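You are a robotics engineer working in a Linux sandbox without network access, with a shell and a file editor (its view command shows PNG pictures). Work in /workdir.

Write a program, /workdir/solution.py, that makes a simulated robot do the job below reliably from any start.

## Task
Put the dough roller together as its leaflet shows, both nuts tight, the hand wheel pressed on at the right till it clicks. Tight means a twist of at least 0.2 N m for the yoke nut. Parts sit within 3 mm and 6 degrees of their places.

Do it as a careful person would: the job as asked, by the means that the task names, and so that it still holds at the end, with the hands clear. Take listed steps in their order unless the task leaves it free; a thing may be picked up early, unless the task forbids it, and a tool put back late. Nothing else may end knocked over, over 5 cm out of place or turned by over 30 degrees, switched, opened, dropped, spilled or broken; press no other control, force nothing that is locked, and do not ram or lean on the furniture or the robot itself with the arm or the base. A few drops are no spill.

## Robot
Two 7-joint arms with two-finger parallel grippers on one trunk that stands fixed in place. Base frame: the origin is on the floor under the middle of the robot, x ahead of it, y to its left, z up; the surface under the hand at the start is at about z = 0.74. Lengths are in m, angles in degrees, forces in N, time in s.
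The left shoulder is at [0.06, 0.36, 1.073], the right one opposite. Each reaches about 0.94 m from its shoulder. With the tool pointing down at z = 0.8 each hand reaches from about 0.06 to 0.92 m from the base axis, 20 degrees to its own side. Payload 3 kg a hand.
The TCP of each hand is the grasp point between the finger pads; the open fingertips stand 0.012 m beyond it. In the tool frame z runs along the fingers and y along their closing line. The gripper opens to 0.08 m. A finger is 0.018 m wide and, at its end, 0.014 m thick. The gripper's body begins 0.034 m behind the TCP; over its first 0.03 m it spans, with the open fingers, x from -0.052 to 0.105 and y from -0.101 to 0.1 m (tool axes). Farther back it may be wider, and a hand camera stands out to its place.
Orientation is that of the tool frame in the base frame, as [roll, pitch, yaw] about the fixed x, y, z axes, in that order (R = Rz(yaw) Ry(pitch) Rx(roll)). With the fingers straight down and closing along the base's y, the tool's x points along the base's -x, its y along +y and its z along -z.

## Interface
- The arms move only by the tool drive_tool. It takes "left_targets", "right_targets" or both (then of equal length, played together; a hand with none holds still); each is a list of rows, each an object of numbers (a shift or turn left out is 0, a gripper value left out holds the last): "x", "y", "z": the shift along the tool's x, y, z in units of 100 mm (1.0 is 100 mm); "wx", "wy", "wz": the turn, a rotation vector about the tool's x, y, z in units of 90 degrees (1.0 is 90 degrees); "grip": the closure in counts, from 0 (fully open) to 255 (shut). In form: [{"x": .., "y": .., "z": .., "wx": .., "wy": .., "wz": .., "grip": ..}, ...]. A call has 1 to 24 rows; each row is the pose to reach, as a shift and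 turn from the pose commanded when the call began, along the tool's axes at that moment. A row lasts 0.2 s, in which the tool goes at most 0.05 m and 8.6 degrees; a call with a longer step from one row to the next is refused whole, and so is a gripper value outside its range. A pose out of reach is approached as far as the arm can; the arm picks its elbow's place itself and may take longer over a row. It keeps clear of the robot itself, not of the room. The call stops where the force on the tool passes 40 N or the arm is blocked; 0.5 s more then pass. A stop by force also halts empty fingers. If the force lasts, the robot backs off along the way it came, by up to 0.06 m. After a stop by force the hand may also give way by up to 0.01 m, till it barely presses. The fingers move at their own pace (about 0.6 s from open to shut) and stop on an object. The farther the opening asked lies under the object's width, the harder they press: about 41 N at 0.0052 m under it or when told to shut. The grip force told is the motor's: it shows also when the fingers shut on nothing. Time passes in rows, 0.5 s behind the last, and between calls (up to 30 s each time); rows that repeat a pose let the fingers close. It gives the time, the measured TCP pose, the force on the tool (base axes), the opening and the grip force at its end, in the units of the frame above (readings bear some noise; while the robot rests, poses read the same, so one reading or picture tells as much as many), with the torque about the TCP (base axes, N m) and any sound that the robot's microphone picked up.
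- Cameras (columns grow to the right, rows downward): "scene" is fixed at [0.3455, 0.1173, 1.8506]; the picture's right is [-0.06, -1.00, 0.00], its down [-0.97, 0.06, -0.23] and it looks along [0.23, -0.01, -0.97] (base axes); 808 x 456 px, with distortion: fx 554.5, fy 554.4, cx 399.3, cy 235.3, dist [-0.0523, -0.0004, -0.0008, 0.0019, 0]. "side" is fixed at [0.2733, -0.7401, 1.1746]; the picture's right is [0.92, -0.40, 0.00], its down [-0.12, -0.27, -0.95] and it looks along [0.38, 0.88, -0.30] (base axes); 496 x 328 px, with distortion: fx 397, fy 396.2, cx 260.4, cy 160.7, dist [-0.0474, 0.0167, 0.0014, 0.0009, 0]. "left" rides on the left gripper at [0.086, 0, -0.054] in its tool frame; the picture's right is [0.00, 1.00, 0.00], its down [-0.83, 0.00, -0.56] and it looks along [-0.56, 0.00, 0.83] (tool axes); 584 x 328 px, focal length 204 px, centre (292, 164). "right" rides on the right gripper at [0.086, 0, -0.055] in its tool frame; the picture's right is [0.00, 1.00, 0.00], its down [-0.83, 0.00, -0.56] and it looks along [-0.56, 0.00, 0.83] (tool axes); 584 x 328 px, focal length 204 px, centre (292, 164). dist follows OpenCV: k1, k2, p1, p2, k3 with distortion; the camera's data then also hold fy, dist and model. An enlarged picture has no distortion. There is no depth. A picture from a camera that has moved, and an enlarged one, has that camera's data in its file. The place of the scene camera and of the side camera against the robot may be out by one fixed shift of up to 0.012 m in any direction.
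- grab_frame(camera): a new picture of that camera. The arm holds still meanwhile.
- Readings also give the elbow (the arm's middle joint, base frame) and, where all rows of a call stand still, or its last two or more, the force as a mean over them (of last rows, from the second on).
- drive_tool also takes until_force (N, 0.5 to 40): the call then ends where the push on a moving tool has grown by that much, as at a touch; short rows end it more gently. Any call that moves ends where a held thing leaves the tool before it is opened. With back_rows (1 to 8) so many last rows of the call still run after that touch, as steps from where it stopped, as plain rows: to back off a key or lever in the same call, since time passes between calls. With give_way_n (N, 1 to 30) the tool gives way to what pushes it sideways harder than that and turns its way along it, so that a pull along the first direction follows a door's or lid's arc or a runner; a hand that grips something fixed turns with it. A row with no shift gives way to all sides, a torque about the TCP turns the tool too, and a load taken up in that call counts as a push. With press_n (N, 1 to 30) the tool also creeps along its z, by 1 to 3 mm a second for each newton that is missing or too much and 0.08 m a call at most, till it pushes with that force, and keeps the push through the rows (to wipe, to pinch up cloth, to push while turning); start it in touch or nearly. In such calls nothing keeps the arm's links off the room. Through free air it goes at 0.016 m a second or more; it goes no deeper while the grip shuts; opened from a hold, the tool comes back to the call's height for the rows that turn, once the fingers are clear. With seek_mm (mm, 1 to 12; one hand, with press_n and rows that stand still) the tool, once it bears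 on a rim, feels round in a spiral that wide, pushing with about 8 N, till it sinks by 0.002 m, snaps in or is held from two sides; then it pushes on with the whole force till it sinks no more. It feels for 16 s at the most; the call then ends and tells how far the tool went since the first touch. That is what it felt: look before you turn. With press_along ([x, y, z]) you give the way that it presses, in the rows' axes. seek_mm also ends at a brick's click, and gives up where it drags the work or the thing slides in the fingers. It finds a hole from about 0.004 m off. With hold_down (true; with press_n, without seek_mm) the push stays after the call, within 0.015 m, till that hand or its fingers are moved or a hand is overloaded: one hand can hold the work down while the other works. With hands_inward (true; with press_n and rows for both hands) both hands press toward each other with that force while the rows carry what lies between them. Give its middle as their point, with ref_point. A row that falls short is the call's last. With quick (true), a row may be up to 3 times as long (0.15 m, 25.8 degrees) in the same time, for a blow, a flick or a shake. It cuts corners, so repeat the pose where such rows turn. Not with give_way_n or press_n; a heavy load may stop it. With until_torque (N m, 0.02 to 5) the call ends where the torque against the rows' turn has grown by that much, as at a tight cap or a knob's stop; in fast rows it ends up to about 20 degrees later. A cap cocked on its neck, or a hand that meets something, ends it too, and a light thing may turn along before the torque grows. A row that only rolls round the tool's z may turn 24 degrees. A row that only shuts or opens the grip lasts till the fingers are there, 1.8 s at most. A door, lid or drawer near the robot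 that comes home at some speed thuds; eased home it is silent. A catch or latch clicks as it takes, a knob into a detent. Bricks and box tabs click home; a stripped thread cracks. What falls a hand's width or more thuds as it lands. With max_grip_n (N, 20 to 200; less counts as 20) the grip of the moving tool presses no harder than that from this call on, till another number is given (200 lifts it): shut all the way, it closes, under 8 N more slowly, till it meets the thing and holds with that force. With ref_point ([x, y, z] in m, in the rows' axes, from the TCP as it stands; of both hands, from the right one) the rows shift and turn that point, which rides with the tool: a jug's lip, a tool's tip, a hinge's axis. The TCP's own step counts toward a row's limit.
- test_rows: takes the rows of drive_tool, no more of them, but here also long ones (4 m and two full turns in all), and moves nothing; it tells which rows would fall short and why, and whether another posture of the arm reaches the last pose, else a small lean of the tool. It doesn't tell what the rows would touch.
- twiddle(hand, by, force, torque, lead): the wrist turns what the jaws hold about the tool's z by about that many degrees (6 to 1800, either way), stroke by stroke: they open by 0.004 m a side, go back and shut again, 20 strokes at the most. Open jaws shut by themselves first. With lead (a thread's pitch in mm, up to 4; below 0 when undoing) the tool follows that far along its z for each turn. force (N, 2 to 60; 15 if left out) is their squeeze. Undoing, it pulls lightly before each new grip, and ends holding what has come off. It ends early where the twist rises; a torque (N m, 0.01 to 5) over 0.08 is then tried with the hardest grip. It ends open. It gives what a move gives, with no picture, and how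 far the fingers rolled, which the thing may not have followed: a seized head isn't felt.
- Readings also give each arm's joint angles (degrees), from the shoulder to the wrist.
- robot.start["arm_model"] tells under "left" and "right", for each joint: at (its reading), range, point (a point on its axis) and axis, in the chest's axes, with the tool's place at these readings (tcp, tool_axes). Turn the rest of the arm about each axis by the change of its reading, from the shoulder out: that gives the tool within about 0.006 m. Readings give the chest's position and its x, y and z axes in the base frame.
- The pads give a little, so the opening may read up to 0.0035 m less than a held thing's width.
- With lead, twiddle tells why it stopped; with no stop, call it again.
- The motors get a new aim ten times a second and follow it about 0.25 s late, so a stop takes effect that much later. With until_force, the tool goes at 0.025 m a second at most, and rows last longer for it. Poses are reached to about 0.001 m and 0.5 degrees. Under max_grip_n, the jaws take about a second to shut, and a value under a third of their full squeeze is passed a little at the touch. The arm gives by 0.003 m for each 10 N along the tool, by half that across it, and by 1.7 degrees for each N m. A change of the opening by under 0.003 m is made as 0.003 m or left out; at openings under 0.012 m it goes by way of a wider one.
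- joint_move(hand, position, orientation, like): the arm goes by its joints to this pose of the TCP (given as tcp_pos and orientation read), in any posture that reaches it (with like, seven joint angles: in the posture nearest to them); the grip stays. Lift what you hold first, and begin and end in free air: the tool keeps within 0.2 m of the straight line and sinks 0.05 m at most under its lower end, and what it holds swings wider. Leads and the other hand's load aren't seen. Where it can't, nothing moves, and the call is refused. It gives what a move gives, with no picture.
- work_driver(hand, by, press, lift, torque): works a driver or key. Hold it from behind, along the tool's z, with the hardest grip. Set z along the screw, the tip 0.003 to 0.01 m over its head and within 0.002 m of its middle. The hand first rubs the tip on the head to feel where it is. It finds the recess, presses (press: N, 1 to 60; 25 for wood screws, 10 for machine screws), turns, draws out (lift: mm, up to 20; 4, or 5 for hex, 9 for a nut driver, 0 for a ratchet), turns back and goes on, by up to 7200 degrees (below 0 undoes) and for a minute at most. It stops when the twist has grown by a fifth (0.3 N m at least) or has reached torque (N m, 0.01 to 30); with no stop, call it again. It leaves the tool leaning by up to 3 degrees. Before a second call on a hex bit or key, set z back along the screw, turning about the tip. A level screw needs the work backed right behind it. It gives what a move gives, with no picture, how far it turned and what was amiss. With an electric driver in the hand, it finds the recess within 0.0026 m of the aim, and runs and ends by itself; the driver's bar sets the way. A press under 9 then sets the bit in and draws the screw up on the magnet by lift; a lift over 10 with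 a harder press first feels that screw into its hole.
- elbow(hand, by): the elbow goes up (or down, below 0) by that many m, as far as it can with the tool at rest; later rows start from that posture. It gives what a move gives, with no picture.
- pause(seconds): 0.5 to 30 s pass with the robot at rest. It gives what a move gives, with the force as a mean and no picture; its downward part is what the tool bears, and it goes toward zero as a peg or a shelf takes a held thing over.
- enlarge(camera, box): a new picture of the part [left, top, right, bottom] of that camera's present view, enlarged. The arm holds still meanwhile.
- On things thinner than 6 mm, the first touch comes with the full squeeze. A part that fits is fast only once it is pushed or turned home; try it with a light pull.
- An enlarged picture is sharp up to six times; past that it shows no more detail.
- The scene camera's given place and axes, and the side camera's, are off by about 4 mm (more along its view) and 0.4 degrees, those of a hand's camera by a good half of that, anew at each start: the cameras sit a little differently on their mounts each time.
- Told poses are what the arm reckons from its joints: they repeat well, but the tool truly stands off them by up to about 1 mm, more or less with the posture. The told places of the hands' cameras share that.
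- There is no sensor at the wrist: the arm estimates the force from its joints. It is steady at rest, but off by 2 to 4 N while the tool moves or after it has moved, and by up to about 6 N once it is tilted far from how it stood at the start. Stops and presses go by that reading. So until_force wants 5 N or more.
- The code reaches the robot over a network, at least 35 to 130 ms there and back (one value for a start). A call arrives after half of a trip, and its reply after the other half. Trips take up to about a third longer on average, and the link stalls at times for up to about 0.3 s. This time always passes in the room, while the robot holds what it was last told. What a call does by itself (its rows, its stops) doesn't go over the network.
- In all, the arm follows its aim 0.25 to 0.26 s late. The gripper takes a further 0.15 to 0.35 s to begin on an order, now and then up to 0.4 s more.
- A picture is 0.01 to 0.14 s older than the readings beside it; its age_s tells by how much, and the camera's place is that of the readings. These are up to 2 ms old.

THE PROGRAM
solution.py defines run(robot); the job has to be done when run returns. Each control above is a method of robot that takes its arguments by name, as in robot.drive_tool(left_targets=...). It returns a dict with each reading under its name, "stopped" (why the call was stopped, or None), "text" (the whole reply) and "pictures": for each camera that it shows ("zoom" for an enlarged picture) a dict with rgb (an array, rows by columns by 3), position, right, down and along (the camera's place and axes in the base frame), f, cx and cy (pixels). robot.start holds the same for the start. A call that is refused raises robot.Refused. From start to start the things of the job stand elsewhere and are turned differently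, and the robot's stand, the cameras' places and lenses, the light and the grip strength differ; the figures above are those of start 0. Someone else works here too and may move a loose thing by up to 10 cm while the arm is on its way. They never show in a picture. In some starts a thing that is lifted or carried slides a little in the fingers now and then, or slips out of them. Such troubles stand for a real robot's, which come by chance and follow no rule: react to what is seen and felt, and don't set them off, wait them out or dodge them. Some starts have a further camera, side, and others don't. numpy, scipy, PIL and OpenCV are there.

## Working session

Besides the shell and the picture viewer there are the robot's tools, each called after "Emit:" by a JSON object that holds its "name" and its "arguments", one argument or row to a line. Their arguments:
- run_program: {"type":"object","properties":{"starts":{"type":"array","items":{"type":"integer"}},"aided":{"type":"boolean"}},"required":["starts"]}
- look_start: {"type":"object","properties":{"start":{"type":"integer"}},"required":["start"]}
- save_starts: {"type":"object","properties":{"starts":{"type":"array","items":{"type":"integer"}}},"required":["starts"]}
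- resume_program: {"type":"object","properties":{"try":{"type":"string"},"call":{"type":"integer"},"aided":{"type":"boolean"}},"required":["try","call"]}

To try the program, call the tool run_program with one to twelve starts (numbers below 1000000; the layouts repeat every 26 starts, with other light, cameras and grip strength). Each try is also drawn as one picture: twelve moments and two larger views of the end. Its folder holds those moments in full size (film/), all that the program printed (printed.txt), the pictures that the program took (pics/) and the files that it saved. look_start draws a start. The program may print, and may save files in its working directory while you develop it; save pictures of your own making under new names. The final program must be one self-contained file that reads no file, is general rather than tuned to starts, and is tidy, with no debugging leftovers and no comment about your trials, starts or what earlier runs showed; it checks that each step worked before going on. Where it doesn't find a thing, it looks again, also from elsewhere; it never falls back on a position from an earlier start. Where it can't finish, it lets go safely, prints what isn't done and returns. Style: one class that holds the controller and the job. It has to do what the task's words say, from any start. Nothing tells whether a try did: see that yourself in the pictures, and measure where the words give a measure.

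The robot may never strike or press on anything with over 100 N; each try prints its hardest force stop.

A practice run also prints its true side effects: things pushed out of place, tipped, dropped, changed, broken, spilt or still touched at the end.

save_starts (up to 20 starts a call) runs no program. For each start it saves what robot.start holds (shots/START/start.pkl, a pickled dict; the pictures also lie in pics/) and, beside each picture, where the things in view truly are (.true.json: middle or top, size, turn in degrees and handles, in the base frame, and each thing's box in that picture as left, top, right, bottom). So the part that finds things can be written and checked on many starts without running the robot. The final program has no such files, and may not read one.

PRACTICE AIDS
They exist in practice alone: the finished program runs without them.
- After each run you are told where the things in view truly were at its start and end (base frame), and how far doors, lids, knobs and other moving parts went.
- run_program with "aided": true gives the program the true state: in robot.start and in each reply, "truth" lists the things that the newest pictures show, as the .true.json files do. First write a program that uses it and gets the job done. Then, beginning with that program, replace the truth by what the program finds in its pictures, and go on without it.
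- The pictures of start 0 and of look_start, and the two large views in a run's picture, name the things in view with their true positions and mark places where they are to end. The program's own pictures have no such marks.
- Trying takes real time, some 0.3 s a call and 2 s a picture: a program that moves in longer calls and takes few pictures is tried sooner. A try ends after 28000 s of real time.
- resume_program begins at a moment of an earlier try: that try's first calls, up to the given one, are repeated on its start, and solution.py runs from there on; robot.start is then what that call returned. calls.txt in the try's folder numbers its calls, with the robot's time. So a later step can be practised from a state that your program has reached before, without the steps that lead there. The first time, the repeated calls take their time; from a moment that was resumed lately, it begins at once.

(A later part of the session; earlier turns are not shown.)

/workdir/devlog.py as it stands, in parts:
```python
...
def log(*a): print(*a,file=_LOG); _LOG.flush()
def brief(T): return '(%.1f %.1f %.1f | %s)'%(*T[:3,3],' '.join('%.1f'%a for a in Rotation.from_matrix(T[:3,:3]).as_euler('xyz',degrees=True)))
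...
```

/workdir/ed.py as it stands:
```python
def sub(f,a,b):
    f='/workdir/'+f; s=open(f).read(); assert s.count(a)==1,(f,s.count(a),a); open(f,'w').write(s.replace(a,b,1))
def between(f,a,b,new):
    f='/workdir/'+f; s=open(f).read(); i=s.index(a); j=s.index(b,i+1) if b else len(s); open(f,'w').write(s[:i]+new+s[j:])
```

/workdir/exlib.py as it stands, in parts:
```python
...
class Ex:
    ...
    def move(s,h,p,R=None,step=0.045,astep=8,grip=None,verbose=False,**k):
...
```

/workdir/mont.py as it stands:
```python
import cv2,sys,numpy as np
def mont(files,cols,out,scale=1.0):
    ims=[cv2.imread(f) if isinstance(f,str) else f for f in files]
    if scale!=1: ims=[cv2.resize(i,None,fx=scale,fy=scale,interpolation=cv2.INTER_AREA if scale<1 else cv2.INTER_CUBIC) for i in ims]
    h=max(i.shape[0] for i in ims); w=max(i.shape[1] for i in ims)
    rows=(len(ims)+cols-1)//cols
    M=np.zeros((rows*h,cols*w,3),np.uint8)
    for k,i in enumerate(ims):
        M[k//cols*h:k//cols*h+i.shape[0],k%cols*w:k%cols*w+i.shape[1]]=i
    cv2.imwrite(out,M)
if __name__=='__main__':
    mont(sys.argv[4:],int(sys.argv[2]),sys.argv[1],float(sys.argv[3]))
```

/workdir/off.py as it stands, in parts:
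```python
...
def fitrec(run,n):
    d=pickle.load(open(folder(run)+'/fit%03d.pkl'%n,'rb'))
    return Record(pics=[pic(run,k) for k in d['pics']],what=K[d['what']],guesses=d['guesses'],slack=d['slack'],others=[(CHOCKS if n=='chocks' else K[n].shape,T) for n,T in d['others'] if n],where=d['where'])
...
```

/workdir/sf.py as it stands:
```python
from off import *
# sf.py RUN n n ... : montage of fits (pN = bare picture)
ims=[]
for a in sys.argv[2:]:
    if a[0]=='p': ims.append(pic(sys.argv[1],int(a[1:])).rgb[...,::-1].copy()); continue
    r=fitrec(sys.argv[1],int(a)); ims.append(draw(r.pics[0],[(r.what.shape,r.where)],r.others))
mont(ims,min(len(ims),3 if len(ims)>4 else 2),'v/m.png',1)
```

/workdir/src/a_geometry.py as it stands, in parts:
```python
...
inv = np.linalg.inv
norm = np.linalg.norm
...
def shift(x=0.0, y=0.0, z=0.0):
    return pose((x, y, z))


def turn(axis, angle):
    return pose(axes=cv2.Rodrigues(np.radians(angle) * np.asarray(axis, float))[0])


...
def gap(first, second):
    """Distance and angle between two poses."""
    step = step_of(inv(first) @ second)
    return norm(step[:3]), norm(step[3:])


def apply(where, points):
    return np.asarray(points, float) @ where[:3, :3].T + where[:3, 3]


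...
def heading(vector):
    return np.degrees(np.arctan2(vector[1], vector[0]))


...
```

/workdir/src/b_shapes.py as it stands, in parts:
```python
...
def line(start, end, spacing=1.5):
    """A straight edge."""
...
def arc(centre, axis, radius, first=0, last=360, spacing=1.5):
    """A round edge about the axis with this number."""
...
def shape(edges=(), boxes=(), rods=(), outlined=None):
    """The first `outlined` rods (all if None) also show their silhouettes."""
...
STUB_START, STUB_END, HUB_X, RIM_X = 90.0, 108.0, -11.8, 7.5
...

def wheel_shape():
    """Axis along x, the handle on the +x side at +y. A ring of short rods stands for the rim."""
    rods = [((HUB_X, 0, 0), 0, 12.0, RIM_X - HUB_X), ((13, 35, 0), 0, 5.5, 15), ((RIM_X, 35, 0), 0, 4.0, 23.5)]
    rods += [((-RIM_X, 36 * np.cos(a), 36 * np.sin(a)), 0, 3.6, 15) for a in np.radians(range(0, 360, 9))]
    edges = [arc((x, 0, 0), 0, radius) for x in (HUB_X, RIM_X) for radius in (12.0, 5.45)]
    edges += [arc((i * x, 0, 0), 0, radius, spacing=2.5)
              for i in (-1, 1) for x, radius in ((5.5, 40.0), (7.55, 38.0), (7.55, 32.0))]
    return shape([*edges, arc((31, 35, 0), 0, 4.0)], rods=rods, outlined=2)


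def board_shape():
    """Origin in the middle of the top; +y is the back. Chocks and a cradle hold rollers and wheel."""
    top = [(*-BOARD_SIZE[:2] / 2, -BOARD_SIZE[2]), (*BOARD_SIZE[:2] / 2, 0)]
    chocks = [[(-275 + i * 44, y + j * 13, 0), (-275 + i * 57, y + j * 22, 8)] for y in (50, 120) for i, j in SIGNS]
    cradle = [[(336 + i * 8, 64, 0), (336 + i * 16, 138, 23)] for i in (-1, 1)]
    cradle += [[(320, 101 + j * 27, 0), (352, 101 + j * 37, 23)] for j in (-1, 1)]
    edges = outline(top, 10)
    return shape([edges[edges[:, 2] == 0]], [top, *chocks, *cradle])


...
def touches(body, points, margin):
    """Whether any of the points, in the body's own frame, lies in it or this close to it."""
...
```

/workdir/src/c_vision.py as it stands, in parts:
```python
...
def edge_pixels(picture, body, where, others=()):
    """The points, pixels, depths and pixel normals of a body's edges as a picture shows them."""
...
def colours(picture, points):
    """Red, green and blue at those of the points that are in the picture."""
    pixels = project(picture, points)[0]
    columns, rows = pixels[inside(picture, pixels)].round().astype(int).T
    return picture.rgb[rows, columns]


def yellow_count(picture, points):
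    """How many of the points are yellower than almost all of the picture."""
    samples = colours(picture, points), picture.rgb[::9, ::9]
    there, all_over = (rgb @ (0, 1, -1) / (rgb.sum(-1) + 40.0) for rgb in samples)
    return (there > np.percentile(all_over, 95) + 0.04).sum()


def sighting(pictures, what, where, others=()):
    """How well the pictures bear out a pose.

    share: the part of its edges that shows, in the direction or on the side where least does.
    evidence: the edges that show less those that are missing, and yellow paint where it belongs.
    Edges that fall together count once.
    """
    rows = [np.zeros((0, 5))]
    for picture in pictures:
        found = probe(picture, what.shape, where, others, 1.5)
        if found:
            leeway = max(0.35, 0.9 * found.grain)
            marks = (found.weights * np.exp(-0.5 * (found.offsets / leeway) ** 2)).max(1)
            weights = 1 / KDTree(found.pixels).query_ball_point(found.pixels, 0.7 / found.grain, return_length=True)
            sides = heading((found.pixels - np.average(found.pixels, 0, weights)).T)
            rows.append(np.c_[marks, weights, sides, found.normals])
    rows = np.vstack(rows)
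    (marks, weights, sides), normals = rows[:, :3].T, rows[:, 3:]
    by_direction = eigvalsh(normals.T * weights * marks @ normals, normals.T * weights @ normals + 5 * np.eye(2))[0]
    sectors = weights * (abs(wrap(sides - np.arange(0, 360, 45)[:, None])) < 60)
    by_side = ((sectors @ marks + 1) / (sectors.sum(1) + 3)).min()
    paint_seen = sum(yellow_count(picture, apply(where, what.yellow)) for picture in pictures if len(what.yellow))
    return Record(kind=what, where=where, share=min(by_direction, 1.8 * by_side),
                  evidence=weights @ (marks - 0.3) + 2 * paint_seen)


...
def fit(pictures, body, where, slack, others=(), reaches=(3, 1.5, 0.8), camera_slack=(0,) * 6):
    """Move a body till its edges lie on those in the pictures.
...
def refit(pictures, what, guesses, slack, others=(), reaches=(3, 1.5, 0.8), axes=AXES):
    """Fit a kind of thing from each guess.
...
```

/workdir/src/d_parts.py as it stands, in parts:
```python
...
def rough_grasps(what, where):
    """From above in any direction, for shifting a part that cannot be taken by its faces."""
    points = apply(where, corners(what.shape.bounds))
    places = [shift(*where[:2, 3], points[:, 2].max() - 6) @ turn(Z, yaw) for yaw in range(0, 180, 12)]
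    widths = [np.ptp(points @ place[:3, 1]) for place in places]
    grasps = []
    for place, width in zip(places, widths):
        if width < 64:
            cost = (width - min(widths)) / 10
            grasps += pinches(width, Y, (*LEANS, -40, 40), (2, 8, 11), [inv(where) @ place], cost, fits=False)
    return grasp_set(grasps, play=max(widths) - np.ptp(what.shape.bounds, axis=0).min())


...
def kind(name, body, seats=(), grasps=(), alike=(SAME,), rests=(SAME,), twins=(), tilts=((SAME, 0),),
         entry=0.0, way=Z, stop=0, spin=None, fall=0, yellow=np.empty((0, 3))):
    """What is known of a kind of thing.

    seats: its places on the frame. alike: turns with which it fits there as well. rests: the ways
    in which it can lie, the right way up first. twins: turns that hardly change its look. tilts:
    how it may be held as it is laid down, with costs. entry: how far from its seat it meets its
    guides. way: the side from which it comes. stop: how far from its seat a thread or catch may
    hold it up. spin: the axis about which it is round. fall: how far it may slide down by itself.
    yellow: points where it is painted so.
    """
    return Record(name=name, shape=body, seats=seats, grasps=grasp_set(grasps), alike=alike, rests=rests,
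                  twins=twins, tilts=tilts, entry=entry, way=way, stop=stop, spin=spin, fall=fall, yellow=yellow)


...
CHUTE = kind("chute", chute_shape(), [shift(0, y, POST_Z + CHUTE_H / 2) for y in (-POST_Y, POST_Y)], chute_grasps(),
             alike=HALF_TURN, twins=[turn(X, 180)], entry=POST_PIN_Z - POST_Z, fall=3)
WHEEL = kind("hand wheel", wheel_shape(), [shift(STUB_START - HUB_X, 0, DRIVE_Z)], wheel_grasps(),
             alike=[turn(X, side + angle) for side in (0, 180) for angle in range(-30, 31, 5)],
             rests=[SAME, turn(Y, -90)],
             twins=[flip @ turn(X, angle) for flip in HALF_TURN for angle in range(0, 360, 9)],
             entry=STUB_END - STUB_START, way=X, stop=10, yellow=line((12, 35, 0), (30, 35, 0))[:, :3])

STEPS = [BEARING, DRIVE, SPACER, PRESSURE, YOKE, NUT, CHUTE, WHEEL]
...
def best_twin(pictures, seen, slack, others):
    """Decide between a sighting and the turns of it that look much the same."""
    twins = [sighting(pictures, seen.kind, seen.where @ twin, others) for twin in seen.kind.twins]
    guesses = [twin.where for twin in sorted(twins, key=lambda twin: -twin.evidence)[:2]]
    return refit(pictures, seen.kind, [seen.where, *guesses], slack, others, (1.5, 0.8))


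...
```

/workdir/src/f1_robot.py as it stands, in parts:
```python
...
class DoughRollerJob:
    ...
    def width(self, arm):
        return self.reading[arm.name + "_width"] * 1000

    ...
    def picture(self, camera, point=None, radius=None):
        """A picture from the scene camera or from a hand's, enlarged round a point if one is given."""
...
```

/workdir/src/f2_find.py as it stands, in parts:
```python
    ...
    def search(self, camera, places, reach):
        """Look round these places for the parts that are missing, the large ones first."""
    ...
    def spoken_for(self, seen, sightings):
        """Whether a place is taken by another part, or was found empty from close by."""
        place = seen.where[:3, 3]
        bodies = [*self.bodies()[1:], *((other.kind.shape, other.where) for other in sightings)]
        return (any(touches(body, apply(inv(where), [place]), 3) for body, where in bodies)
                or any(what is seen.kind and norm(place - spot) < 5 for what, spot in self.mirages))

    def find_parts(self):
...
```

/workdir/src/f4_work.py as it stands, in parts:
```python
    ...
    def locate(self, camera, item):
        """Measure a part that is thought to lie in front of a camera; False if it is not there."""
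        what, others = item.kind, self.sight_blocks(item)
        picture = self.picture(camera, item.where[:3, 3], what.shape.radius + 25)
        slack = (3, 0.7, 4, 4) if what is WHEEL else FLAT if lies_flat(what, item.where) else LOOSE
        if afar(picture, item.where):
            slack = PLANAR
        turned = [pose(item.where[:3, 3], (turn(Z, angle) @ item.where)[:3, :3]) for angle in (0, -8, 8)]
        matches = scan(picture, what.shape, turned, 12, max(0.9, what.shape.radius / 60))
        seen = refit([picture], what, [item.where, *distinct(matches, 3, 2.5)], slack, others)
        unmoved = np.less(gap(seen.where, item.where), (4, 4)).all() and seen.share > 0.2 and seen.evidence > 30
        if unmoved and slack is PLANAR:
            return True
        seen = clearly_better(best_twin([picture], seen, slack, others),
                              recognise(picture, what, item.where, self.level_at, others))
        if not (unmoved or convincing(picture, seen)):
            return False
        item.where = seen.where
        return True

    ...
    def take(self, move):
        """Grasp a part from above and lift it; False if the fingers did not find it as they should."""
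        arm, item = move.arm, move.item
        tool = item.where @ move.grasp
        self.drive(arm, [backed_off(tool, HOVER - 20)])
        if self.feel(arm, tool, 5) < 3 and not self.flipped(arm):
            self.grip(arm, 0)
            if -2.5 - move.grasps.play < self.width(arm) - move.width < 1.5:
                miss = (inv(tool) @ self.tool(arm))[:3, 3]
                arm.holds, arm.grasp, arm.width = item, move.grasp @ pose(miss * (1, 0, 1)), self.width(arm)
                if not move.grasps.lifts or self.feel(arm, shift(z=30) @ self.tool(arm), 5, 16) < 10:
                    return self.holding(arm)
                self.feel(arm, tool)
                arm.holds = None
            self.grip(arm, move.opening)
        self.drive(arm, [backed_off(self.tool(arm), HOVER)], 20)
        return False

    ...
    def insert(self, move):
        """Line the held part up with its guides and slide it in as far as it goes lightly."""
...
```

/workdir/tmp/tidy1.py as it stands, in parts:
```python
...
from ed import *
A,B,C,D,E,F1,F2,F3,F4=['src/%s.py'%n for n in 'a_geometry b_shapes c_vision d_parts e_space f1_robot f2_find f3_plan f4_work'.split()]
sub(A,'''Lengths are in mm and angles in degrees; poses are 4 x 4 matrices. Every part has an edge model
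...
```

```bash
cd /workdir; cat > strokes.py <<'EOF'
import re,sys,glob
# per nut: the row in which each forward stroke stopped ('-' = ran through)
for f in sorted(sum((glob.glob('/workdir/runs/%s*/log.txt'%a) for a in sys.argv[1:]),[])):
    out=[];cur=None;stop={}
    for l in open(f):
        if '> screw' in l or '> start_thread' in l: cur=[('S' if 'screw' in l else 'T')]; out.append(cur)
        m=re.search(r'! (\d+) drive_tool \w+ stopped in row (\d+).*torque grew',l)
        if m: stop[m[1]]=m[2]
        m=re.search(r'^\s+\. (\d+) .* w [\d.]+ (0\.\d+) \[',l)
        if m and cur is not None: cur.append(stop.get(m[1],'-')+('s' if m[2]=='0.25' else ''))
    print(f.split('/')[-2],' | '.join(' '.join(c) for c in out))
EOF
python3 strokes.py 043 031; python3 sf.py 043_start19 903 909 912
```

```text
031_start26 T - | S - - - - - - - - - - 8 5 - - 2s 2s | T - | S - - - - - - - - - - 9 6 2 2 2
031_start28 T - | S - - - - - 7 - - 5 - - - 4 3 3 3 2 | T - | S - - - - - - - - - - 8 3 3 2 2
031_start29 T - | S - - - - - - - - - - 6 3 4 3 3 | T - | S - - - - - - - - - - 6 3 3 3 3
031_start30 T - | S - - - - - - - - - - 9 3 4 4 3 | T - | S - - - - - - - - - - 8 3 4 3 4
031_start31 T - | S - - - - - - - - - - 9 2 3 3 3 | T - | S - - - - - - - - - - - - 2s 4s
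031_start32 T - | S - - - - - - - - - - 8 3 3 3 3 | T - | S - - - - - - - - - - - - - - - - - - - 5 11 15 - 2s 2s
031_start33 T - | S - - - - - - - - - - 9 4 3 3 4 | T - | S - - - - - - - - - 7 24 4 3 4
031_start34 T - | S - - - - - - - - - - 7 3 3 5 2 | T - | S - - - - - - - - - - 8 7 3 3 3
031_start35 T - | S - - - - - - - - - - 9 2 - 6 2 14 | T - | S - - 22 - - - - - - - 12 4 3 4 3
031_start36 T - | S - - - - - - - - - - 11 5 2 2 2 | T - | S - - - - - - - 15 - - 21 2 2 3 3
031_start37 T - | S - - - - - - - - - - 16 - 2 2 2 5 9 | T - | S 5 - - - - - - - - - - 4 2 2 3 2
031_start38 T - | S - - - - - - - - - - 9 3 3 3 3 | T - | S - - - - - - - - - - 11 4 2 2 9
043_start19 T - | S - - - - - 20 13 - - 4 - 18 7 3 3 8 | T - | S - - - - - - - - - - 11 5 4 4 5 | S 2 16 2 2 2
043_start20 T - | S - - - - - - - - - - 12 13 5 2 5 | T - | S - - - - - - - - - - 9 2 5 13 2
```

View /workdir/v/m.png

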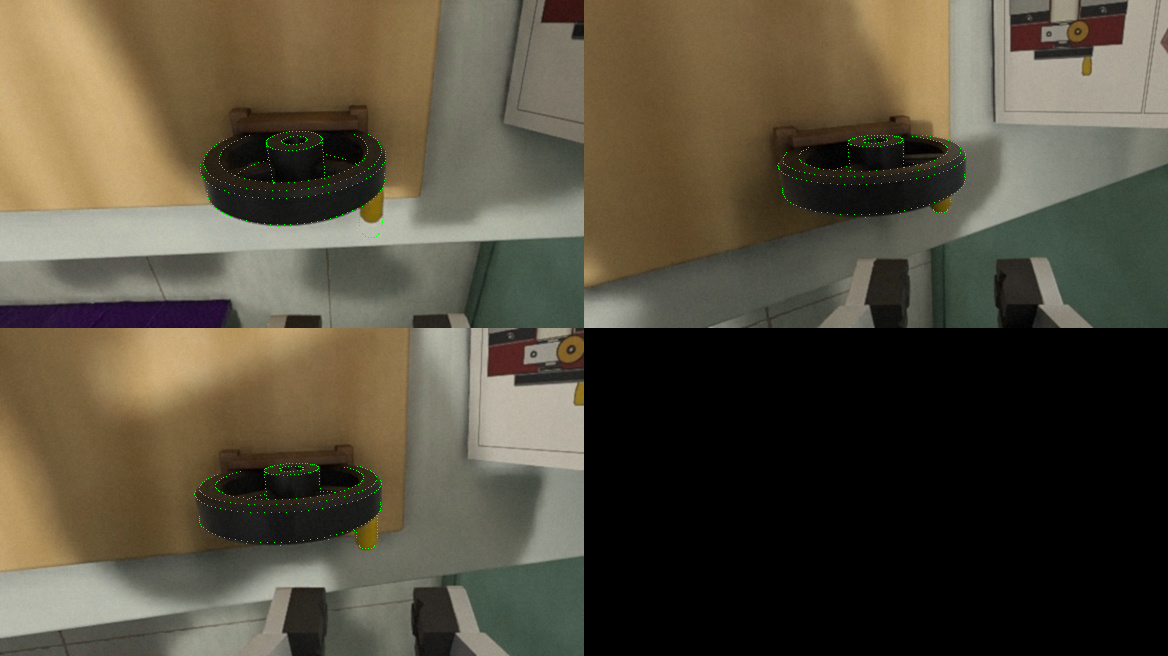

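```bash
cd /workdir; cat > t34.py <<'EOF'
from off import *
for n in (902,908,911,906):
    try: r=fitrec('043_start19',n)
    except Exception as e: print(e); continue
    if r.what is not WHEEL: continue
    print(n,brief(r.where))
    print(' '.join('%d:%.0f(%d)'%(a,sighting(r.pics,WHEEL,r.where@turn(X,a),r.others).evidence,yellow_count(r.pics[0],apply(r.where@turn(X,a),WHEEL.yellow))) for a in range(-45,28,3)))
EOF
OMP_NUM_THREADS=1 python3 t34.py; grep -n "hand wheel 0" runs/043_start19/log.txt | head -5 | cut -c1-170;  for f in runs/031*/log.txt runs/043*/log.txt; do grep -m1 "rec.* hand wheel 0.[3-9]" $f | cut -c1-100; done
```

```text
902 (541.6 -8.6 791.6 | 18.5 0.7 -90.2)
-45:70(0) -42:70(0) -39:73(2) -36:73(3) -33:74(4) -30:76(5) -27:84(6) -24:86(7) -21:89(7) -18:90(9) -15:86(10) -12:85(10) -9:87(11) -6:87(11) -3:88(10) 0:88(9) 3:85(8) 6:78(7) 9:75(6) 12:75(5) 15:71(3) 18:67(1) 21:62(0) 24:62(0) 27:62(0)
908 (541.6 -8.4 792.2 | 19.2 0.5 -90.3)
-45:51(0) -42:52(0) -39:52(0) -36:52(0) -33:50(0) -30:50(0) -27:50(0) -24:53(1) -21:61(2) -18:56(3) -15:58(4) -12:60(5) -9:57(5) -6:54(4) -3:48(1) 0:48(0) 3:47(0) 6:48(0) 9:46(0) 12:45(0) 15:46(0) 18:46(0) 21:46(0) 24:48(0) 27:47(0)
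911 (541.6 -8.5 792.1 | -3.5 0.6 -90.2)
-45:38(0) -42:39(0) -39:40(0) -36:39(0) -33:40(0) -30:36(0) -27:36(0) -24:37(0) -21:42(2) -18:43(3) -15:42(3) -12:43(4) -9:45(5) -6:48(6) -3:52(6) 0:58(7) 3:55(8) 6:54(10) 9:57(11) 12:55(11) 15:54(11) 18:55(11) 21:54(10) 24:51(9) 27:51(9)
34:    rec025 p67 hand wheel 0.49/105 (539.4 -9.3 791.0 | 18.0 0.0 -90.3)
120:    fit065 p146 hand wheel 0.46/103 (539.4 -9.3 791.0 | 18.0 0.0 -90.2) d [ 0.02 -0.02  0.01  0.    0.01  0.03] n4
359:    fit156 p327 hand wheel 0.48/105 (539.4 -9.3 791.0 | 18.0 0.0 -90.2) d [ 0.02 -0.02  0.01  0.    0.01  0.02] n4
651:    fit235 p582 hand wheel 0.47/105 (539.3 -9.3 791.0 | 18.0 0.0 -90.2) d [ 0.03 -0.04  0.01  0.    0.01  0.04] n4
912:    fit318 p846 hand wheel 0.48/105 (539.3 -9.3 791.0 | 18.0 0.0 -90.2) d [-0.03 -0.08  0.03  0.    0.01  0.02] n4
    rec024 p45 hand wheel 0.47/100 (744.7 -265.7 791.2 | 0.0 0.0 -90.3)
    rec014 p34 hand wheel 0.50/113 (644.5 -266.7 791.9 | 0.0 0.0 -90.0)
    rec014 p33 hand wheel 0.41/77 (444.2 -468.1 790.6 | 0.0 0.0 -135.0)
    rec015 p46 hand wheel 0.49/86 (479.9 -290.4 791.6 | 0.0 0.0 -135.1)
    rec014 p37 hand wheel 0.55/133 (544.6 82.8 791.5 | 0.0 0.0 -90.1)
    rec014 p40 hand wheel 0.51/109 (544.5 49.0 791.8 | 18.0 0.0 -89.8)
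    rec014 p36 hand wheel 0.52/108 (443.5 -327.4 791.3 | 0.0 0.0 -135.0)
    rec025 p53 hand wheel 0.46/121 (546.0 32.4 792.1 | 0.0 0.0 -90.2)
    rec024 p45 hand wheel 0.41/107 (481.9 -292.1 791.8 | 0.0 0.0 -135.0)
    rec014 p36 hand wheel 0.47/115 (480.4 -291.1 792.2 | 0.0 0.0 -135.0)
    rec014 p36 hand wheel 0.53/120 (744.4 -268.6 791.1 | 0.0 0.0 -90.2)
    rec014 p34 hand wheel 0.51/117 (594.8 84.8 791.7 | 9.0 0.0 -90.3)
    rec025 p67 hand wheel 0.49/105 (539.4 -9.3 791.0 | 18.0 0.0 -90.3)
    rec027 p63 hand wheel 0.51/114 (545.6 34.1 791.5 | 9.0 0.0 -90.0)
```

```bash
cd /workdir; cat > t35.py <<'EOF'
from off import *
import re
HANDLE=shape([arc((x,35,0),0,r,spacing=3.0) for x,r in ((12,3.2),(15,4.3),(18,4.3),(21,4.3),(24,4.3),(27,4.3),(30,3.0))],rods=[WHEEL.shape.rods[0],*WHEEL.shape.rods[3:]],outlined=0)
def new(picture,where,others):
    pts=edge_pixels(picture,HANDLE,where,[*others,*picture.fingers])[0]
    n=len(colours(picture,pts)); y=yellow_count(picture,pts)
    return y-(n-y)
for f in sorted(glob.glob('runs/031*/log.txt')+glob.glob('runs/043*/log.txt')):
    run=f.split('/')[1]; L=open(f).read().split('\n')
    for i,l in enumerate(L):
        if re.search(r'> locate .* (left|right) <hand wheel',l):
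            n=int(re.search(r'fit(\d+)',L[i+1])[1]); n2=L[i+2]
            r=fitrec(run,n); a0=Rotation.from_matrix(r.where[:3,:3]).as_euler('xyz',degrees=True)[0]
            A=np.arange(-36,37,4.5); W=[r.where@turn(X,a-a0) for a in A]
            old=np.array([sighting(r.pics,WHEEL,w,r.others).evidence for w in W]); y=np.array([yellow_count(r.pics[0],apply(w,WHEEL.yellow)) for w in W])
            nw=np.array([new(r.pics[0],w,r.others) for w in W]); ne=old-2*y+0.6*nw
            print(run,n,'start %.0f got %s'%(a0,n2.split('|')[1].split()[0] if '|' in n2 else ''),'old %.0f new %.0f'%(A[old.argmax()],A[ne.argmax()]),'old',(old-old.max()).round().astype(int)[4:13:2],'new',(ne-ne.max()).round().astype(int)[4:13:2],'gain %.0f'%(ne.max()-old.max()))
EOF
OMP_NUM_THREADS=1 python3 t35.py
```

```text
031_start26 229 start -2 got -2.8 old -4 new -9 old [-14  -2  -2  -2 -11] new [-13   0  -2  -4 -17] gain 6
031_start28 211 start -2 got -2.1 old 0 new 0 old [-12  -6   0  -6 -19] new [-31 -17   0 -12 -43] gain 11
031_start29 234 start -2 got -2.4 old -4 new 0 old [-14  -6  -1  -9 -28] new [-32 -11   0 -22 -46] gain 9
031_start30 477 start 1 got 1.7 old 0 new 0 old [ -7  -7   0  -9 -33] new [-32 -26   0 -33 -53] gain 8
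031_start31 383 start 3 got 4.2 old 4 new 4 old [-14 -10  -5 -16 -20] new [-19 -17  -5 -24 -47] gain 4
031_start32 407 start 20 got 20.5 old -4 new -4 old [-15  -3  -2   0  -3] new [-18  -4  -3 -11 -17] gain 5
031_start32 413 start 20 got 3.4 old -4 new -4 old [ -7  -6  -4  -3 -13] new [ -9  -5  -3  -9 -33] gain 4
031_start32 416 start 5 got 5.9 old 4 new -4 old [-12  -8  -2  -9 -17] new [-12  -5  -1 -19 -36] gain 3
031_start33 226 start -2 got -2.0 old -4 new 4 old [ -4  -5  -3 -10 -23] new [-17 -11  -1 -15 -40] gain 8
031_start34 290 start -0 got -0.7 old 0 new 0 old [-16 -14   0 -16 -23] new [-20 -19   0 -32 -51] gain 6
031_start35 258 start -2 got -1.7 old 0 new 0 old [-14 -12   0 -10 -31] new [-38 -32   0 -25 -51] gain 10
031_start36 239 start -2 got -2.2 old 0 new 0 old [ -7  -8   0 -12 -30] new [-27 -23   0 -24 -49] gain 10
031_start37 212 start -0 got -0.4 old 0 new 0 old [ -7 -10   0  -5 -13] new [-17  -7   0  -3 -28] gain 5
031_start38 201 start 8 got 7.5 old 9 new 4 old [-11  -7  -4   0 -15] new [ -7  -6  -2  -4 -30] gain 2
043_start19 902 start 19 got 19.2 old 0 new 0 old [-17  -8   0  -2  -1] new [-19  -9   0 -11 -16] gain 2
043_start19 908 start 19 got -2.1 old 9 new 0 old [-7 -7  0  0 -8] new [ -8  -6   0 -11 -22] gain 0
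043_start19 911 start -3 got -3.6 old 0 new 0 old [-14 -10   0   0  -5] new [-17  -8   0 -12 -20] gain 2
043_start20 243 start 8 got 7.6 old 4 new 0 old [ -9  -5  -1  -1 -14] new [ -8  -5   0  -5 -30] gain 4
```

```bash
cd /workdir; cat > t36.py <<'EOF'
from off import *
import re
HANDLE=shape([arc((x,35,0),0,r,spacing=3.0) for x,r in ((12,3.2),(15,4.3),(18,4.3),(21,4.3),(24,4.3),(27,4.3),(30,3.0))],rods=[WHEEL.shape.rods[0],*WHEEL.shape.rods[3:]],outlined=0)
for f in sorted(glob.glob('runs/031*/log.txt')+glob.glob('runs/04[013]*/log.txt')+glob.glob('runs/039*/log.txt')):
    run=f.split('/')[1]; out=[]; seen={}
    for l in open(f):
        m=re.search(r'(?:fit|rec)(\d+) p(\d+) hand wheel (0.[3-9])',l)
        if m: seen[m[2]]=int(m[1])
    for p,n in seen.items():
        r=fitrec(run,n); pc=r.pics[0]; pts=edge_pixels(pc,HANDLE,r.where,[*r.others,*pc.fingers])[0]
        out.append('%s%d/%d'%('h' if pc.fingers else 's',yellow_count(pc,pts),len(colours(pc,pts))))
    print(run,' '.join(out[-12:]))
EOF
OMP_NUM_THREADS=1 python3 t36.py
```

```text
031_start26 s25/26 h51/53 h34/34 h28/29 h0/0
031_start28 s34/34 s34/34 h57/58 h42/58 h38/58 h58/58
031_start29 s43/43 s43/43 s43/43 h57/58 h38/58 h42/58 h45/58 h47/58 h56/58
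031_start30 s6/7 s6/7 s6/7 s6/7 h55/56 h19/47 h3/45 h55/56
031_start31 s54/54 s54/54 s54/54 s54/54 s54/54 s54/54 s54/54 h50/52 h19/33 h17/21 h20/38 h50/51
031_start32 s43/55 s43/55 s43/55 s43/55 s43/55 h35/52 s42/55 h49/52 h48/52 h0/35 h0/40 h52/53
031_start33 s37/37 s37/37 h58/58 h46/58 h45/58 h58/58
031_start34 s46/47 s46/47 s46/47 s46/47 s46/47 h51/52 h27/29 h25/30 h52/52
031_start35 s42/42 h57/58 h46/58 h45/58 h58/58
031_start36 s42/43 s42/43 h57/58 h50/58 h56/58 h58/58
031_start37 s42/42 h51/54 h43/50 h43/50 h48/49
031_start38 s38/47 h43/52 h23/40 h17/38 h51/51
039_start28 h47/47 s58/58 h58/58 h58/58 h55/58 h10/10 h56/58 h38/58 h45/58 h58/58 h45/47
040_start28 h47/47 s58/58 h58/58 h33/58 h39/58 h58/58 h44/46
041_start28 h50/50 h50/50 s50/50 h53/57 h30/47 h26/47 h54/56
043_start19 s21/49 s21/49 s21/49 s21/49 s21/49 h28/48 s21/49 h12/14 h35/35 h0/2 h0/2 h33/35
043_start20 s39/48 h43/52 h22/38 h14/38 h0/0 h51/52
```

```bash
cd /workdir; cat > tmp/fix2.py <<'EOF'
import sys; sys.path.insert(0,'/workdir')
from ed import *
A,B,C,D,E,F1,F2,F3,F4=['src/%s.py'%n for n in 'a_geometry b_shapes c_vision d_parts e_space f1_robot f2_find f3_plan f4_work'.split()]
between(C,'def yellow_count','def sighting','''def yellow_match(picture, points):
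    """How many of the points are yellower than almost all of the picture, weighted by their share."""
    samples = colours(picture, points), picture.rgb[::9, ::9]
    there, all_over = (rgb @ (0, 1, -1) / (rgb.sum(-1) + 40.0) for rgb in samples)
    return (there > np.percentile(all_over, 95) + 0.04).sum() ** 2 / (len(there) + 1)


''')
sub(C,'''    rows = [np.zeros((0, 5))]
    for picture in pictures:
''','''    rows, paint_seen = [np.zeros((0, 5))], 0
    for picture in pictures:
        if what.yellow:
            paint_seen += yellow_match(picture, edge_pixels(picture, what.yellow, where, [*others, *picture.fingers])[0])
''')
sub(C,'''    paint_seen = sum(yellow_count(picture, apply(where, what.yellow)) for picture in pictures if len(what.yellow))
''','')
sub(C,'+ 2 * paint_seen)','+ 0.6 * paint_seen)')
sub(C,'''            paint_seen += yellow_match(picture, edge_pixels(picture, what.yellow, where, [*others, *picture.fingers])[0])
''','''            painted = edge_pixels(picture, what.yellow, where, [*others, *picture.fingers])[0]
            paint_seen += yellow_match(picture, painted)
''')
between(B,'def wheel_shape','def board_shape','''def wheel_shape():
    """Axis along x, the handle on the +x side at +y. A ring of short rods stands for the rim."""
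    rods = [((13, 35, 0), 0, 5.5, 15), ((RIM_X, 35, 0), 0, 4.0, 23.5), ((HUB_X, 0, 0), 0, 12.0, RIM_X - HUB_X)]
    rods += [((-RIM_X, 36 * np.cos(a), 36 * np.sin(a)), 0, 3.6, 15) for a in np.radians(range(0, 360, 9))]
    edges = [arc((x, 0, 0), 0, radius) for x in (HUB_X, RIM_X) for radius in (12.0, 5.45)]
    edges += [arc((i * x, 0, 0), 0, radius, spacing=2.5)
              for i in (-1, 1) for x, radius in ((5.5, 40.0), (7.55, 38.0), (7.55, 32.0))]
    return shape([*edges, arc((31, 35, 0), 0, 4.0)], rods=rods, outlined=slice(0, 3, 2))


''') if False else None
sub(B,'''def board_shape():''','''def handle_shape():
    """Rings just inside the wheel's handle, with the hub and the rim that may hide them."""
    rings = [arc((x, 35, 0), 0, 4.3 if 13 < x < 28 else 3.1, spacing=3) for x in range(12, 31, 3)]
    return shape(rings, rods=[rod for rod in wheel_shape().rods if rod[0][0] < 0], outlined=0)


def board_shape():''')
sub(D,'yellow=np.empty((0, 3))):','yellow=None):')
sub(D,'    yellow: points where it is painted so.','    yellow: a shape whose edges lie where it is painted so.')
sub(D,'yellow=line((12, 35, 0), (30, 35, 0))[:, :3])','yellow=handle_shape())')
sub(D,'''for shifting a part that cannot be taken by its faces."""''','''for shifting a small part that cannot be taken by its faces."""''')
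sub(D,'        if width < 64:','        if width < 64 and what.shape.radius < 40:')
sub(F2,'''        return (any(touches(body, apply(inv(where), [place]), 3) for body, where in bodies)
                or any(what is seen.kind and norm(place - spot) < 5 for what, spot in self.mirages))
''','''        taken = any(norm(place - where[:3, 3]) < 15 or touches(body, apply(inv(where), [place]), 3)
                    for body, where in bodies)
        return taken or any(what is seen.kind and norm(place - spot) < 5 for what, spot in self.mirages)
''')
sub(F4,'''        unmoved = np.less(gap(seen.where, item.where), (4, 4)).all() and seen.share > 0.2 and seen.evidence > 30
''','''        shows = seen.share > 0.2 and seen.evidence > min(30, 0.6 * what.shape.radius)
        unmoved = shows and np.less(gap(seen.where, item.where), (4, 4)).all()
''')
sub(F4,'''            if -2.5 - move.grasps.play < self.width(arm) - move.width < 1.5:
''','''            if max(move.width - move.grasps.play - 2.5, 4) < self.width(arm) < move.width + 1.5:
''')
EOF
python3 tmp/fix2.py; python3 lint.py; cat > t37.py <<'EOF'
from off import *
import re
print(len(WHEEL.yellow.rods),len(WHEEL.shape.rods),[ (k.name,round(k.shape.radius)) for k in STEPS], rough_grasps(CHUTE,shift(z=760)).tools.shape)
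for f in sorted(glob.glob('runs/031*/log.txt')+glob.glob('runs/043*/log.txt')+glob.glob('runs/039*/log.txt')):
    run=f.split('/')[1]; L=open(f).read().split('\n')
    for i,l in enumerate(L):
        if re.search(r'> locate .* (left|right) <hand wheel',l):
            r=fitrec(run,int(re.search(r'fit(\d+)',L[i+1])[1])); o=[]
            for a in (0,18,-18):
                s=refit(r.pics,WHEEL,[r.where@turn(X,a)],(3,.7,4,4),r.others); s=best_twin(r.pics,s,(3,.7,4,4),r.others)
                o.append('%.0f(%.0f)'%(heading((inv(r.where)@s.where)[1:3,1])+(Rotation.from_matrix(r.where[:3,:3]).as_euler('xyz',degrees=True)[0] if abs(r.where[2,0])<.5 else 0),s.evidence))
            print(run,*o)
EOF
OMP_NUM_THREADS=1 python3 t37.py
```

```text
unused ['__init__']
no doc: ['__init__']
2064 lines
41 43 [('bearing', 23), ('drive roller', 108), ('spacer', 28), ('pressure roller', 90), ('yoke', 32), ('nut', 21), ('chute', 66), ('hand wheel', 50)] (0, 4, 4)
031_start26 -3(96) -12(99) -2(97)
031_start28 -2(132) 4(130) 3(128)
031_start29 -2(137) -2(137) 2(133)
031_start30 2(121) 2(120) 2(121)
031_start31 5(122) 5(122) 4(123)
031_start32 -4(84) -5(83) -3(85)
031_start32 2(85) -5(84) 3(83)
031_start32 6(95) -4(98) -5(96)
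031_start33 -2(158) 4(152) -2(157)
031_start34 -1(116) 4(119) -1(116)
031_start35 -2(138) 2(132) 1(129)
031_start36 -2(141) -2(141) -2(141)
031_start37 -1(107) 17(104) 19(107)
031_start38 7(121) -2(119) -3(121)
039_start28 -3(93) -3(94) -3(94)
039_start28 0(154) 0(154) -2(142)
039_start28 1(162) -1(159) 1(162)
039_start28 160(122) 161(120) 161(120)
039_start28 160(124) 153(128) 154(130)
043_start19 -2(95) -3(94) -3(95)
043_start19 -2(63) -2(62) -3(62)
043_start19 -4(62) -4(62) -4(62)
043_start20 7(96) -2(100) -3(97)
```

```bash
cd /workdir && ls && cat build.sh && wc -l src/* && python3 lint.py; ls runs | tail -5
```

```text
build.sh
cal_left0.pkl
cams.py
chk.py
dev.py
devlog.py
e1.py
e2.py
e3.py
e4.py
e5.py
e6.py
e7.py
e8.py
e9.py
ed.py
empty.py
emu.py
ex1.py
ex2.py
ex3.py
ex4.py
exlib.py
g1.py
g1b.py
g2.py
geo.py
kin_test.py
lg.py
lint.py
mont.py
off.py
pics
pm.py
runs
sf.py
shots
show.py
solution.py
src
start0
strokes.py
t1.py
t10.py
t11.py
t12.py
t13.py
t14.py
t15.py
t16.py
t17.py
t18.py
t19.py
t2.py
t20.py
t21.py
t22.py
t23.py
t24.py
t25.py
t26.py
t27.py
t28.py
t29.py
t3.py
t30.py
t31.py
t32.py
t33.py
t34.py
t35.py
t36.py
t37.py
t4.py
t5.py
t6.py
t7.py
t8.py
t9.py
t_kin.py
t_v1.py
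t_v2.py
tmp
v
x1.py
x10.py
x11.py
x12.py
x2.py
x3.py
x30.py
x31.py
x32.py
x33.py
x4.py
x5.py
x6.py
x7.py
x8.py
x9.py
#!/bin/sh
# build.sh -> final ; build.sh x.py -> dev build with logging and x.py
cd /workdir
if [ -z "$1" ]; then cat src/*.py > solution.py; else cat src/*.py devlog.py "$@" > solution.py; fi
python3 -c "import ast;ast.parse(open('solution.py').read())"
    88 src/a_geometry.py
   241 src/b_shapes.py
   262 src/c_vision.py
   259 src/d_parts.py
   271 src/e_space.py
   215 src/f1_robot.py
   148 src/f2_find.py
   209 src/f3_plan.py
   371 src/f4_work.py
  2064 total
unused ['__init__']
no doc: ['__init__']
2064 lines
042_start22
042_start23
042_start24
043_start19
043_start20
```

```bash
cd /workdir && cat chk.py && sed -n 1,60p t2.py && ls tmp | head -50
```

```text
import numpy as np
# frame x y yaw ; then (kind x y z yaw) at the end, copied from the run's report (mm)
D={
13:"458 398 -57|D 462 392 818 33|P 458 399 855 33|B 417 462 808 123|S 417 462 837 -57|Y 418 461 869 -57|C 418 372 837 -58|B 499 335 808 123|S 499 335 837 123|Y 499 336 869 -57|C 498 424 837 -57|N 515 345 882 0|N 434 471 882 0|W 518 306 818 33",
14:"389 381 154|D 382 384 818 -115|P 389 381 855 -116|B 321 413 808 -25|S 321 413 837 -25|Y 321 413 869 -26|C 368 338 837 154|B 457 348 808 -26|S 457 348 837 154|Y 457 348 869 154|C 410 424 837 154|N 313 396 882 0|N 448 331 882 0|W 290 428 818 -115",
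15:"595 7 -37|D 601 2 819 54|P 594 7 855 53|B 534 51 808 143|S 534 51 837 143|Y 535 51 869 -37|C 566 -32 837 -37|B 655 -38 808 -36|S 655 -38 837 144|Y 655 -38 869 -37|C 623 45 837 143|N 547 67 882 0|N 667 -23 882 0|W 684 -58 819 54",
16:"575 70 -90|D 575 63 819 0|P 575 70 855 0|B 575 -5 808 -90|S 575 146 837 90|Y 575 145 869 90|C 623 70 837 -90|B 575 146 808 -90|S 575 -5 837 -90|Y 575 -5 869 90|C 527 70 837 90|N 594 145 882 0|N 594 -5 882 0|W 576 -40 819 0",
17:"473 373 -88|D 474 365 818 -178|P 473 373 855 -178|B 475 298 808 -88|S 470 448 837 92|Y 475 298 869 -88|C 425 371 837 -89|B 470 448 808 92|S 475 297 837 -88|Y 471 447 869 91|C 521 374 837 92|N 489 448 882 0|N 494 298 882 0|W 477 263 818 2",
18:"361 314 105|D 359 322 819 -165|P 361 314 855 -166|B 380 241 808 105|S 341 387 837 104|Y 380 241 869 105|C 314 303 837 104|B 342 387 808 105|S 379 241 837 105|Y 341 387 869 104|C 407 326 837 104|N 323 382 882 0|N 361 237 882 0|W 334 421 819 -165",
19:"473 376 159|D 466 378 819 -111|P 473 375 855 69|B 544 348 808 159|S 403 402 837 159|Y 403 402 869 -20|C 457 331 837 159|B 403 402 808 -21|S 544 349 837 159|Y 542 349 869 159|C 490 420 837 -21|N 396 384 882 0|N 536 331 882 0|W 371 415 819 -111",
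20:"471 373 -88|D 471 365 819 -177|P 471 373 855 3|B 475 298 808 93|S 468 448 837 -88|Y 468 448 869 92|C 423 371 837 -88|B 468 448 808 93|S 475 298 837 -87|Y 474 298 869 92|C 519 375 837 93|N 487 449 882 0|N 493 299 882 0|W 477 263 819 3",
21:"499 387 91|D 498 395 818 1|P 498 387 855 1|B 499 312 808 -89|S 497 463 837 91|Y 500 313 869 91|C 547 387 837 90|B 497 462 808 91|S 499 312 837 -89|Y 498 462 869 91|C 451 386 837 91|N 478 462 882 0|N 480 312 882 0|W 496 497 818 -179",
22:"625 120 -90|D 625 113 819 0|P 625 120 855 0|B 625 196 808 90|S 625 196 837 -90|Y 625 45 869 -89|C 673 120 837 90|B 625 45 808 90|S 625 45 837 90|Y 625 195 869 -90|C 577 121 837 90|N 644 195 882 0|N 644 45 882 0|W 626 10 819 0",
23:"658 8 -135|D 653 2 818 136|P 658 8 855 135|B 605 -46 808 -134|S 605 -45 837 46|Y 711 61 869 45|C 692 -26 837 45|B 711 61 808 45|S 712 61 837 -135|Y 605 -45 869 -135|C 625 42 837 45|N 725 47 882 0|N 619 -59 882 0|W 581 -71 818 136",
24:"629 -82 40|D 635 -77 818 -49|P 630 -82 855 -50|B 572 -131 808 40|S 571 -130 837 -140|Y 572 -130 869 40|C 598 -45 837 -140|B 686 -33 808 41|S 686 -34 837 -139|Y 686 -34 869 -140|C 661 -119 837 -140|N 559 -115 882 0|N 674 -19 882 0|W 713 -10 818 -49"}
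S={'D':[(9,0,818.7)],'P':[(0,0,855.3)],'B':[(75,0,807.7),(-75,0,807.7)],'S':[(75,0,837),(-75,0,837)],'Y':[(75,0,868.6),(-75,0,868.6)],'C':[(0,48,836.7),(0,-48,836.7)],'N':[(75,19.2,881.6),(-75,19.2,881.6)],'W':[(111.4,0,818.7)]}
def check(s,t):
    f,*ps=t.split('|'); fx,fy,fa=map(float,f.split()); a=np.radians(fa); R=np.array([[np.cos(a),np.sin(a)],[-np.sin(a),np.cos(a)]]); w={}; ang=0
    for p in ps:
        k,*v=p.split(); x,y,z,t=map(float,v); q=np.r_[R@(x-fx,y-fy),z]; w[k]=max(w.get(k,0),min(np.linalg.norm(q-c) for c in S[k]))
        if k!='N': ang=max(ang,abs((t-fa+45)%90-45))
    print(s,len(ps),' '.join('%s%.1f'%kv for kv in w.items()),'worst %.1f mm %.0f deg'%(max(w.values()),ang))
if __name__=='__main__':
    for s,t in D.items(): check(s,t)
from off import *
def plan_job(s):
    job=job_for(s,'tmp/layout%d.pkl'%s); job.make_way=lambda a:None; return job
def play(job,kinds=STEPS):
    out=[]
    for what in STEPS:
        for _ in what.seats:
            for k in range(10):
                items=[p for p in job.parts if p.kind is what and p.seat is None]
                move=job.plan(items) if what in kinds else None
                if move is None:
                    if what in kinds: out.append('FAIL '+' '.join('%s%s'%(i.kind.name,apply(inv(job.board),i.where[:3,3]).round()) for i in items))
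                    items[0].seat=job.seat_targets(what)[0].seat
                    break
                item=move.item
                if move.seat is None: out.append('%s(%s %s %.0f m%.0f)'%('drag' if not move.grasps.lifts else 'rough' if move.grasps.play else 'relay',item.kind.name[:3],move.arm.name[0],move.cost,misturn(item.kind,item.where))); item.where=settled(item.kind,move.goal,job.board[2,3])
                else: out.append('%s:%s%.0f'%(what.name[:3],move.arm.name[0],move.cost)); item.seat=move.seat; break
            else: out.append('LOOP'); items[0].seat=job.seat_targets(what)[0].seat
    return out
if __name__=='__main__':
  for s in map(int,sys.argv[1:]):
    t=time.time(); out=play(plan_job(s))
    print(s,'%.0fs'%(time.time()-t),' '.join(out),flush=True)
H
a.txt
b.txt
base_t2_a.txt
base_t2_b.txt
fingers.pkl
fix2.py
layout0.pkl
layout1.pkl
layout10.pkl
layout11.pkl
layout12.pkl
layout2.pkl
layout3.pkl
layout4.pkl
layout5.pkl
layout6.pkl
layout7.pkl
layout8.pkl
layout9.pkl
log.txt
new_t2_a.txt
new_t2_b.txt
o1.txt
o2.txt
solution_042.py
src_before_tidy
src_ctx3
src_ctx5
tidy1.py
```

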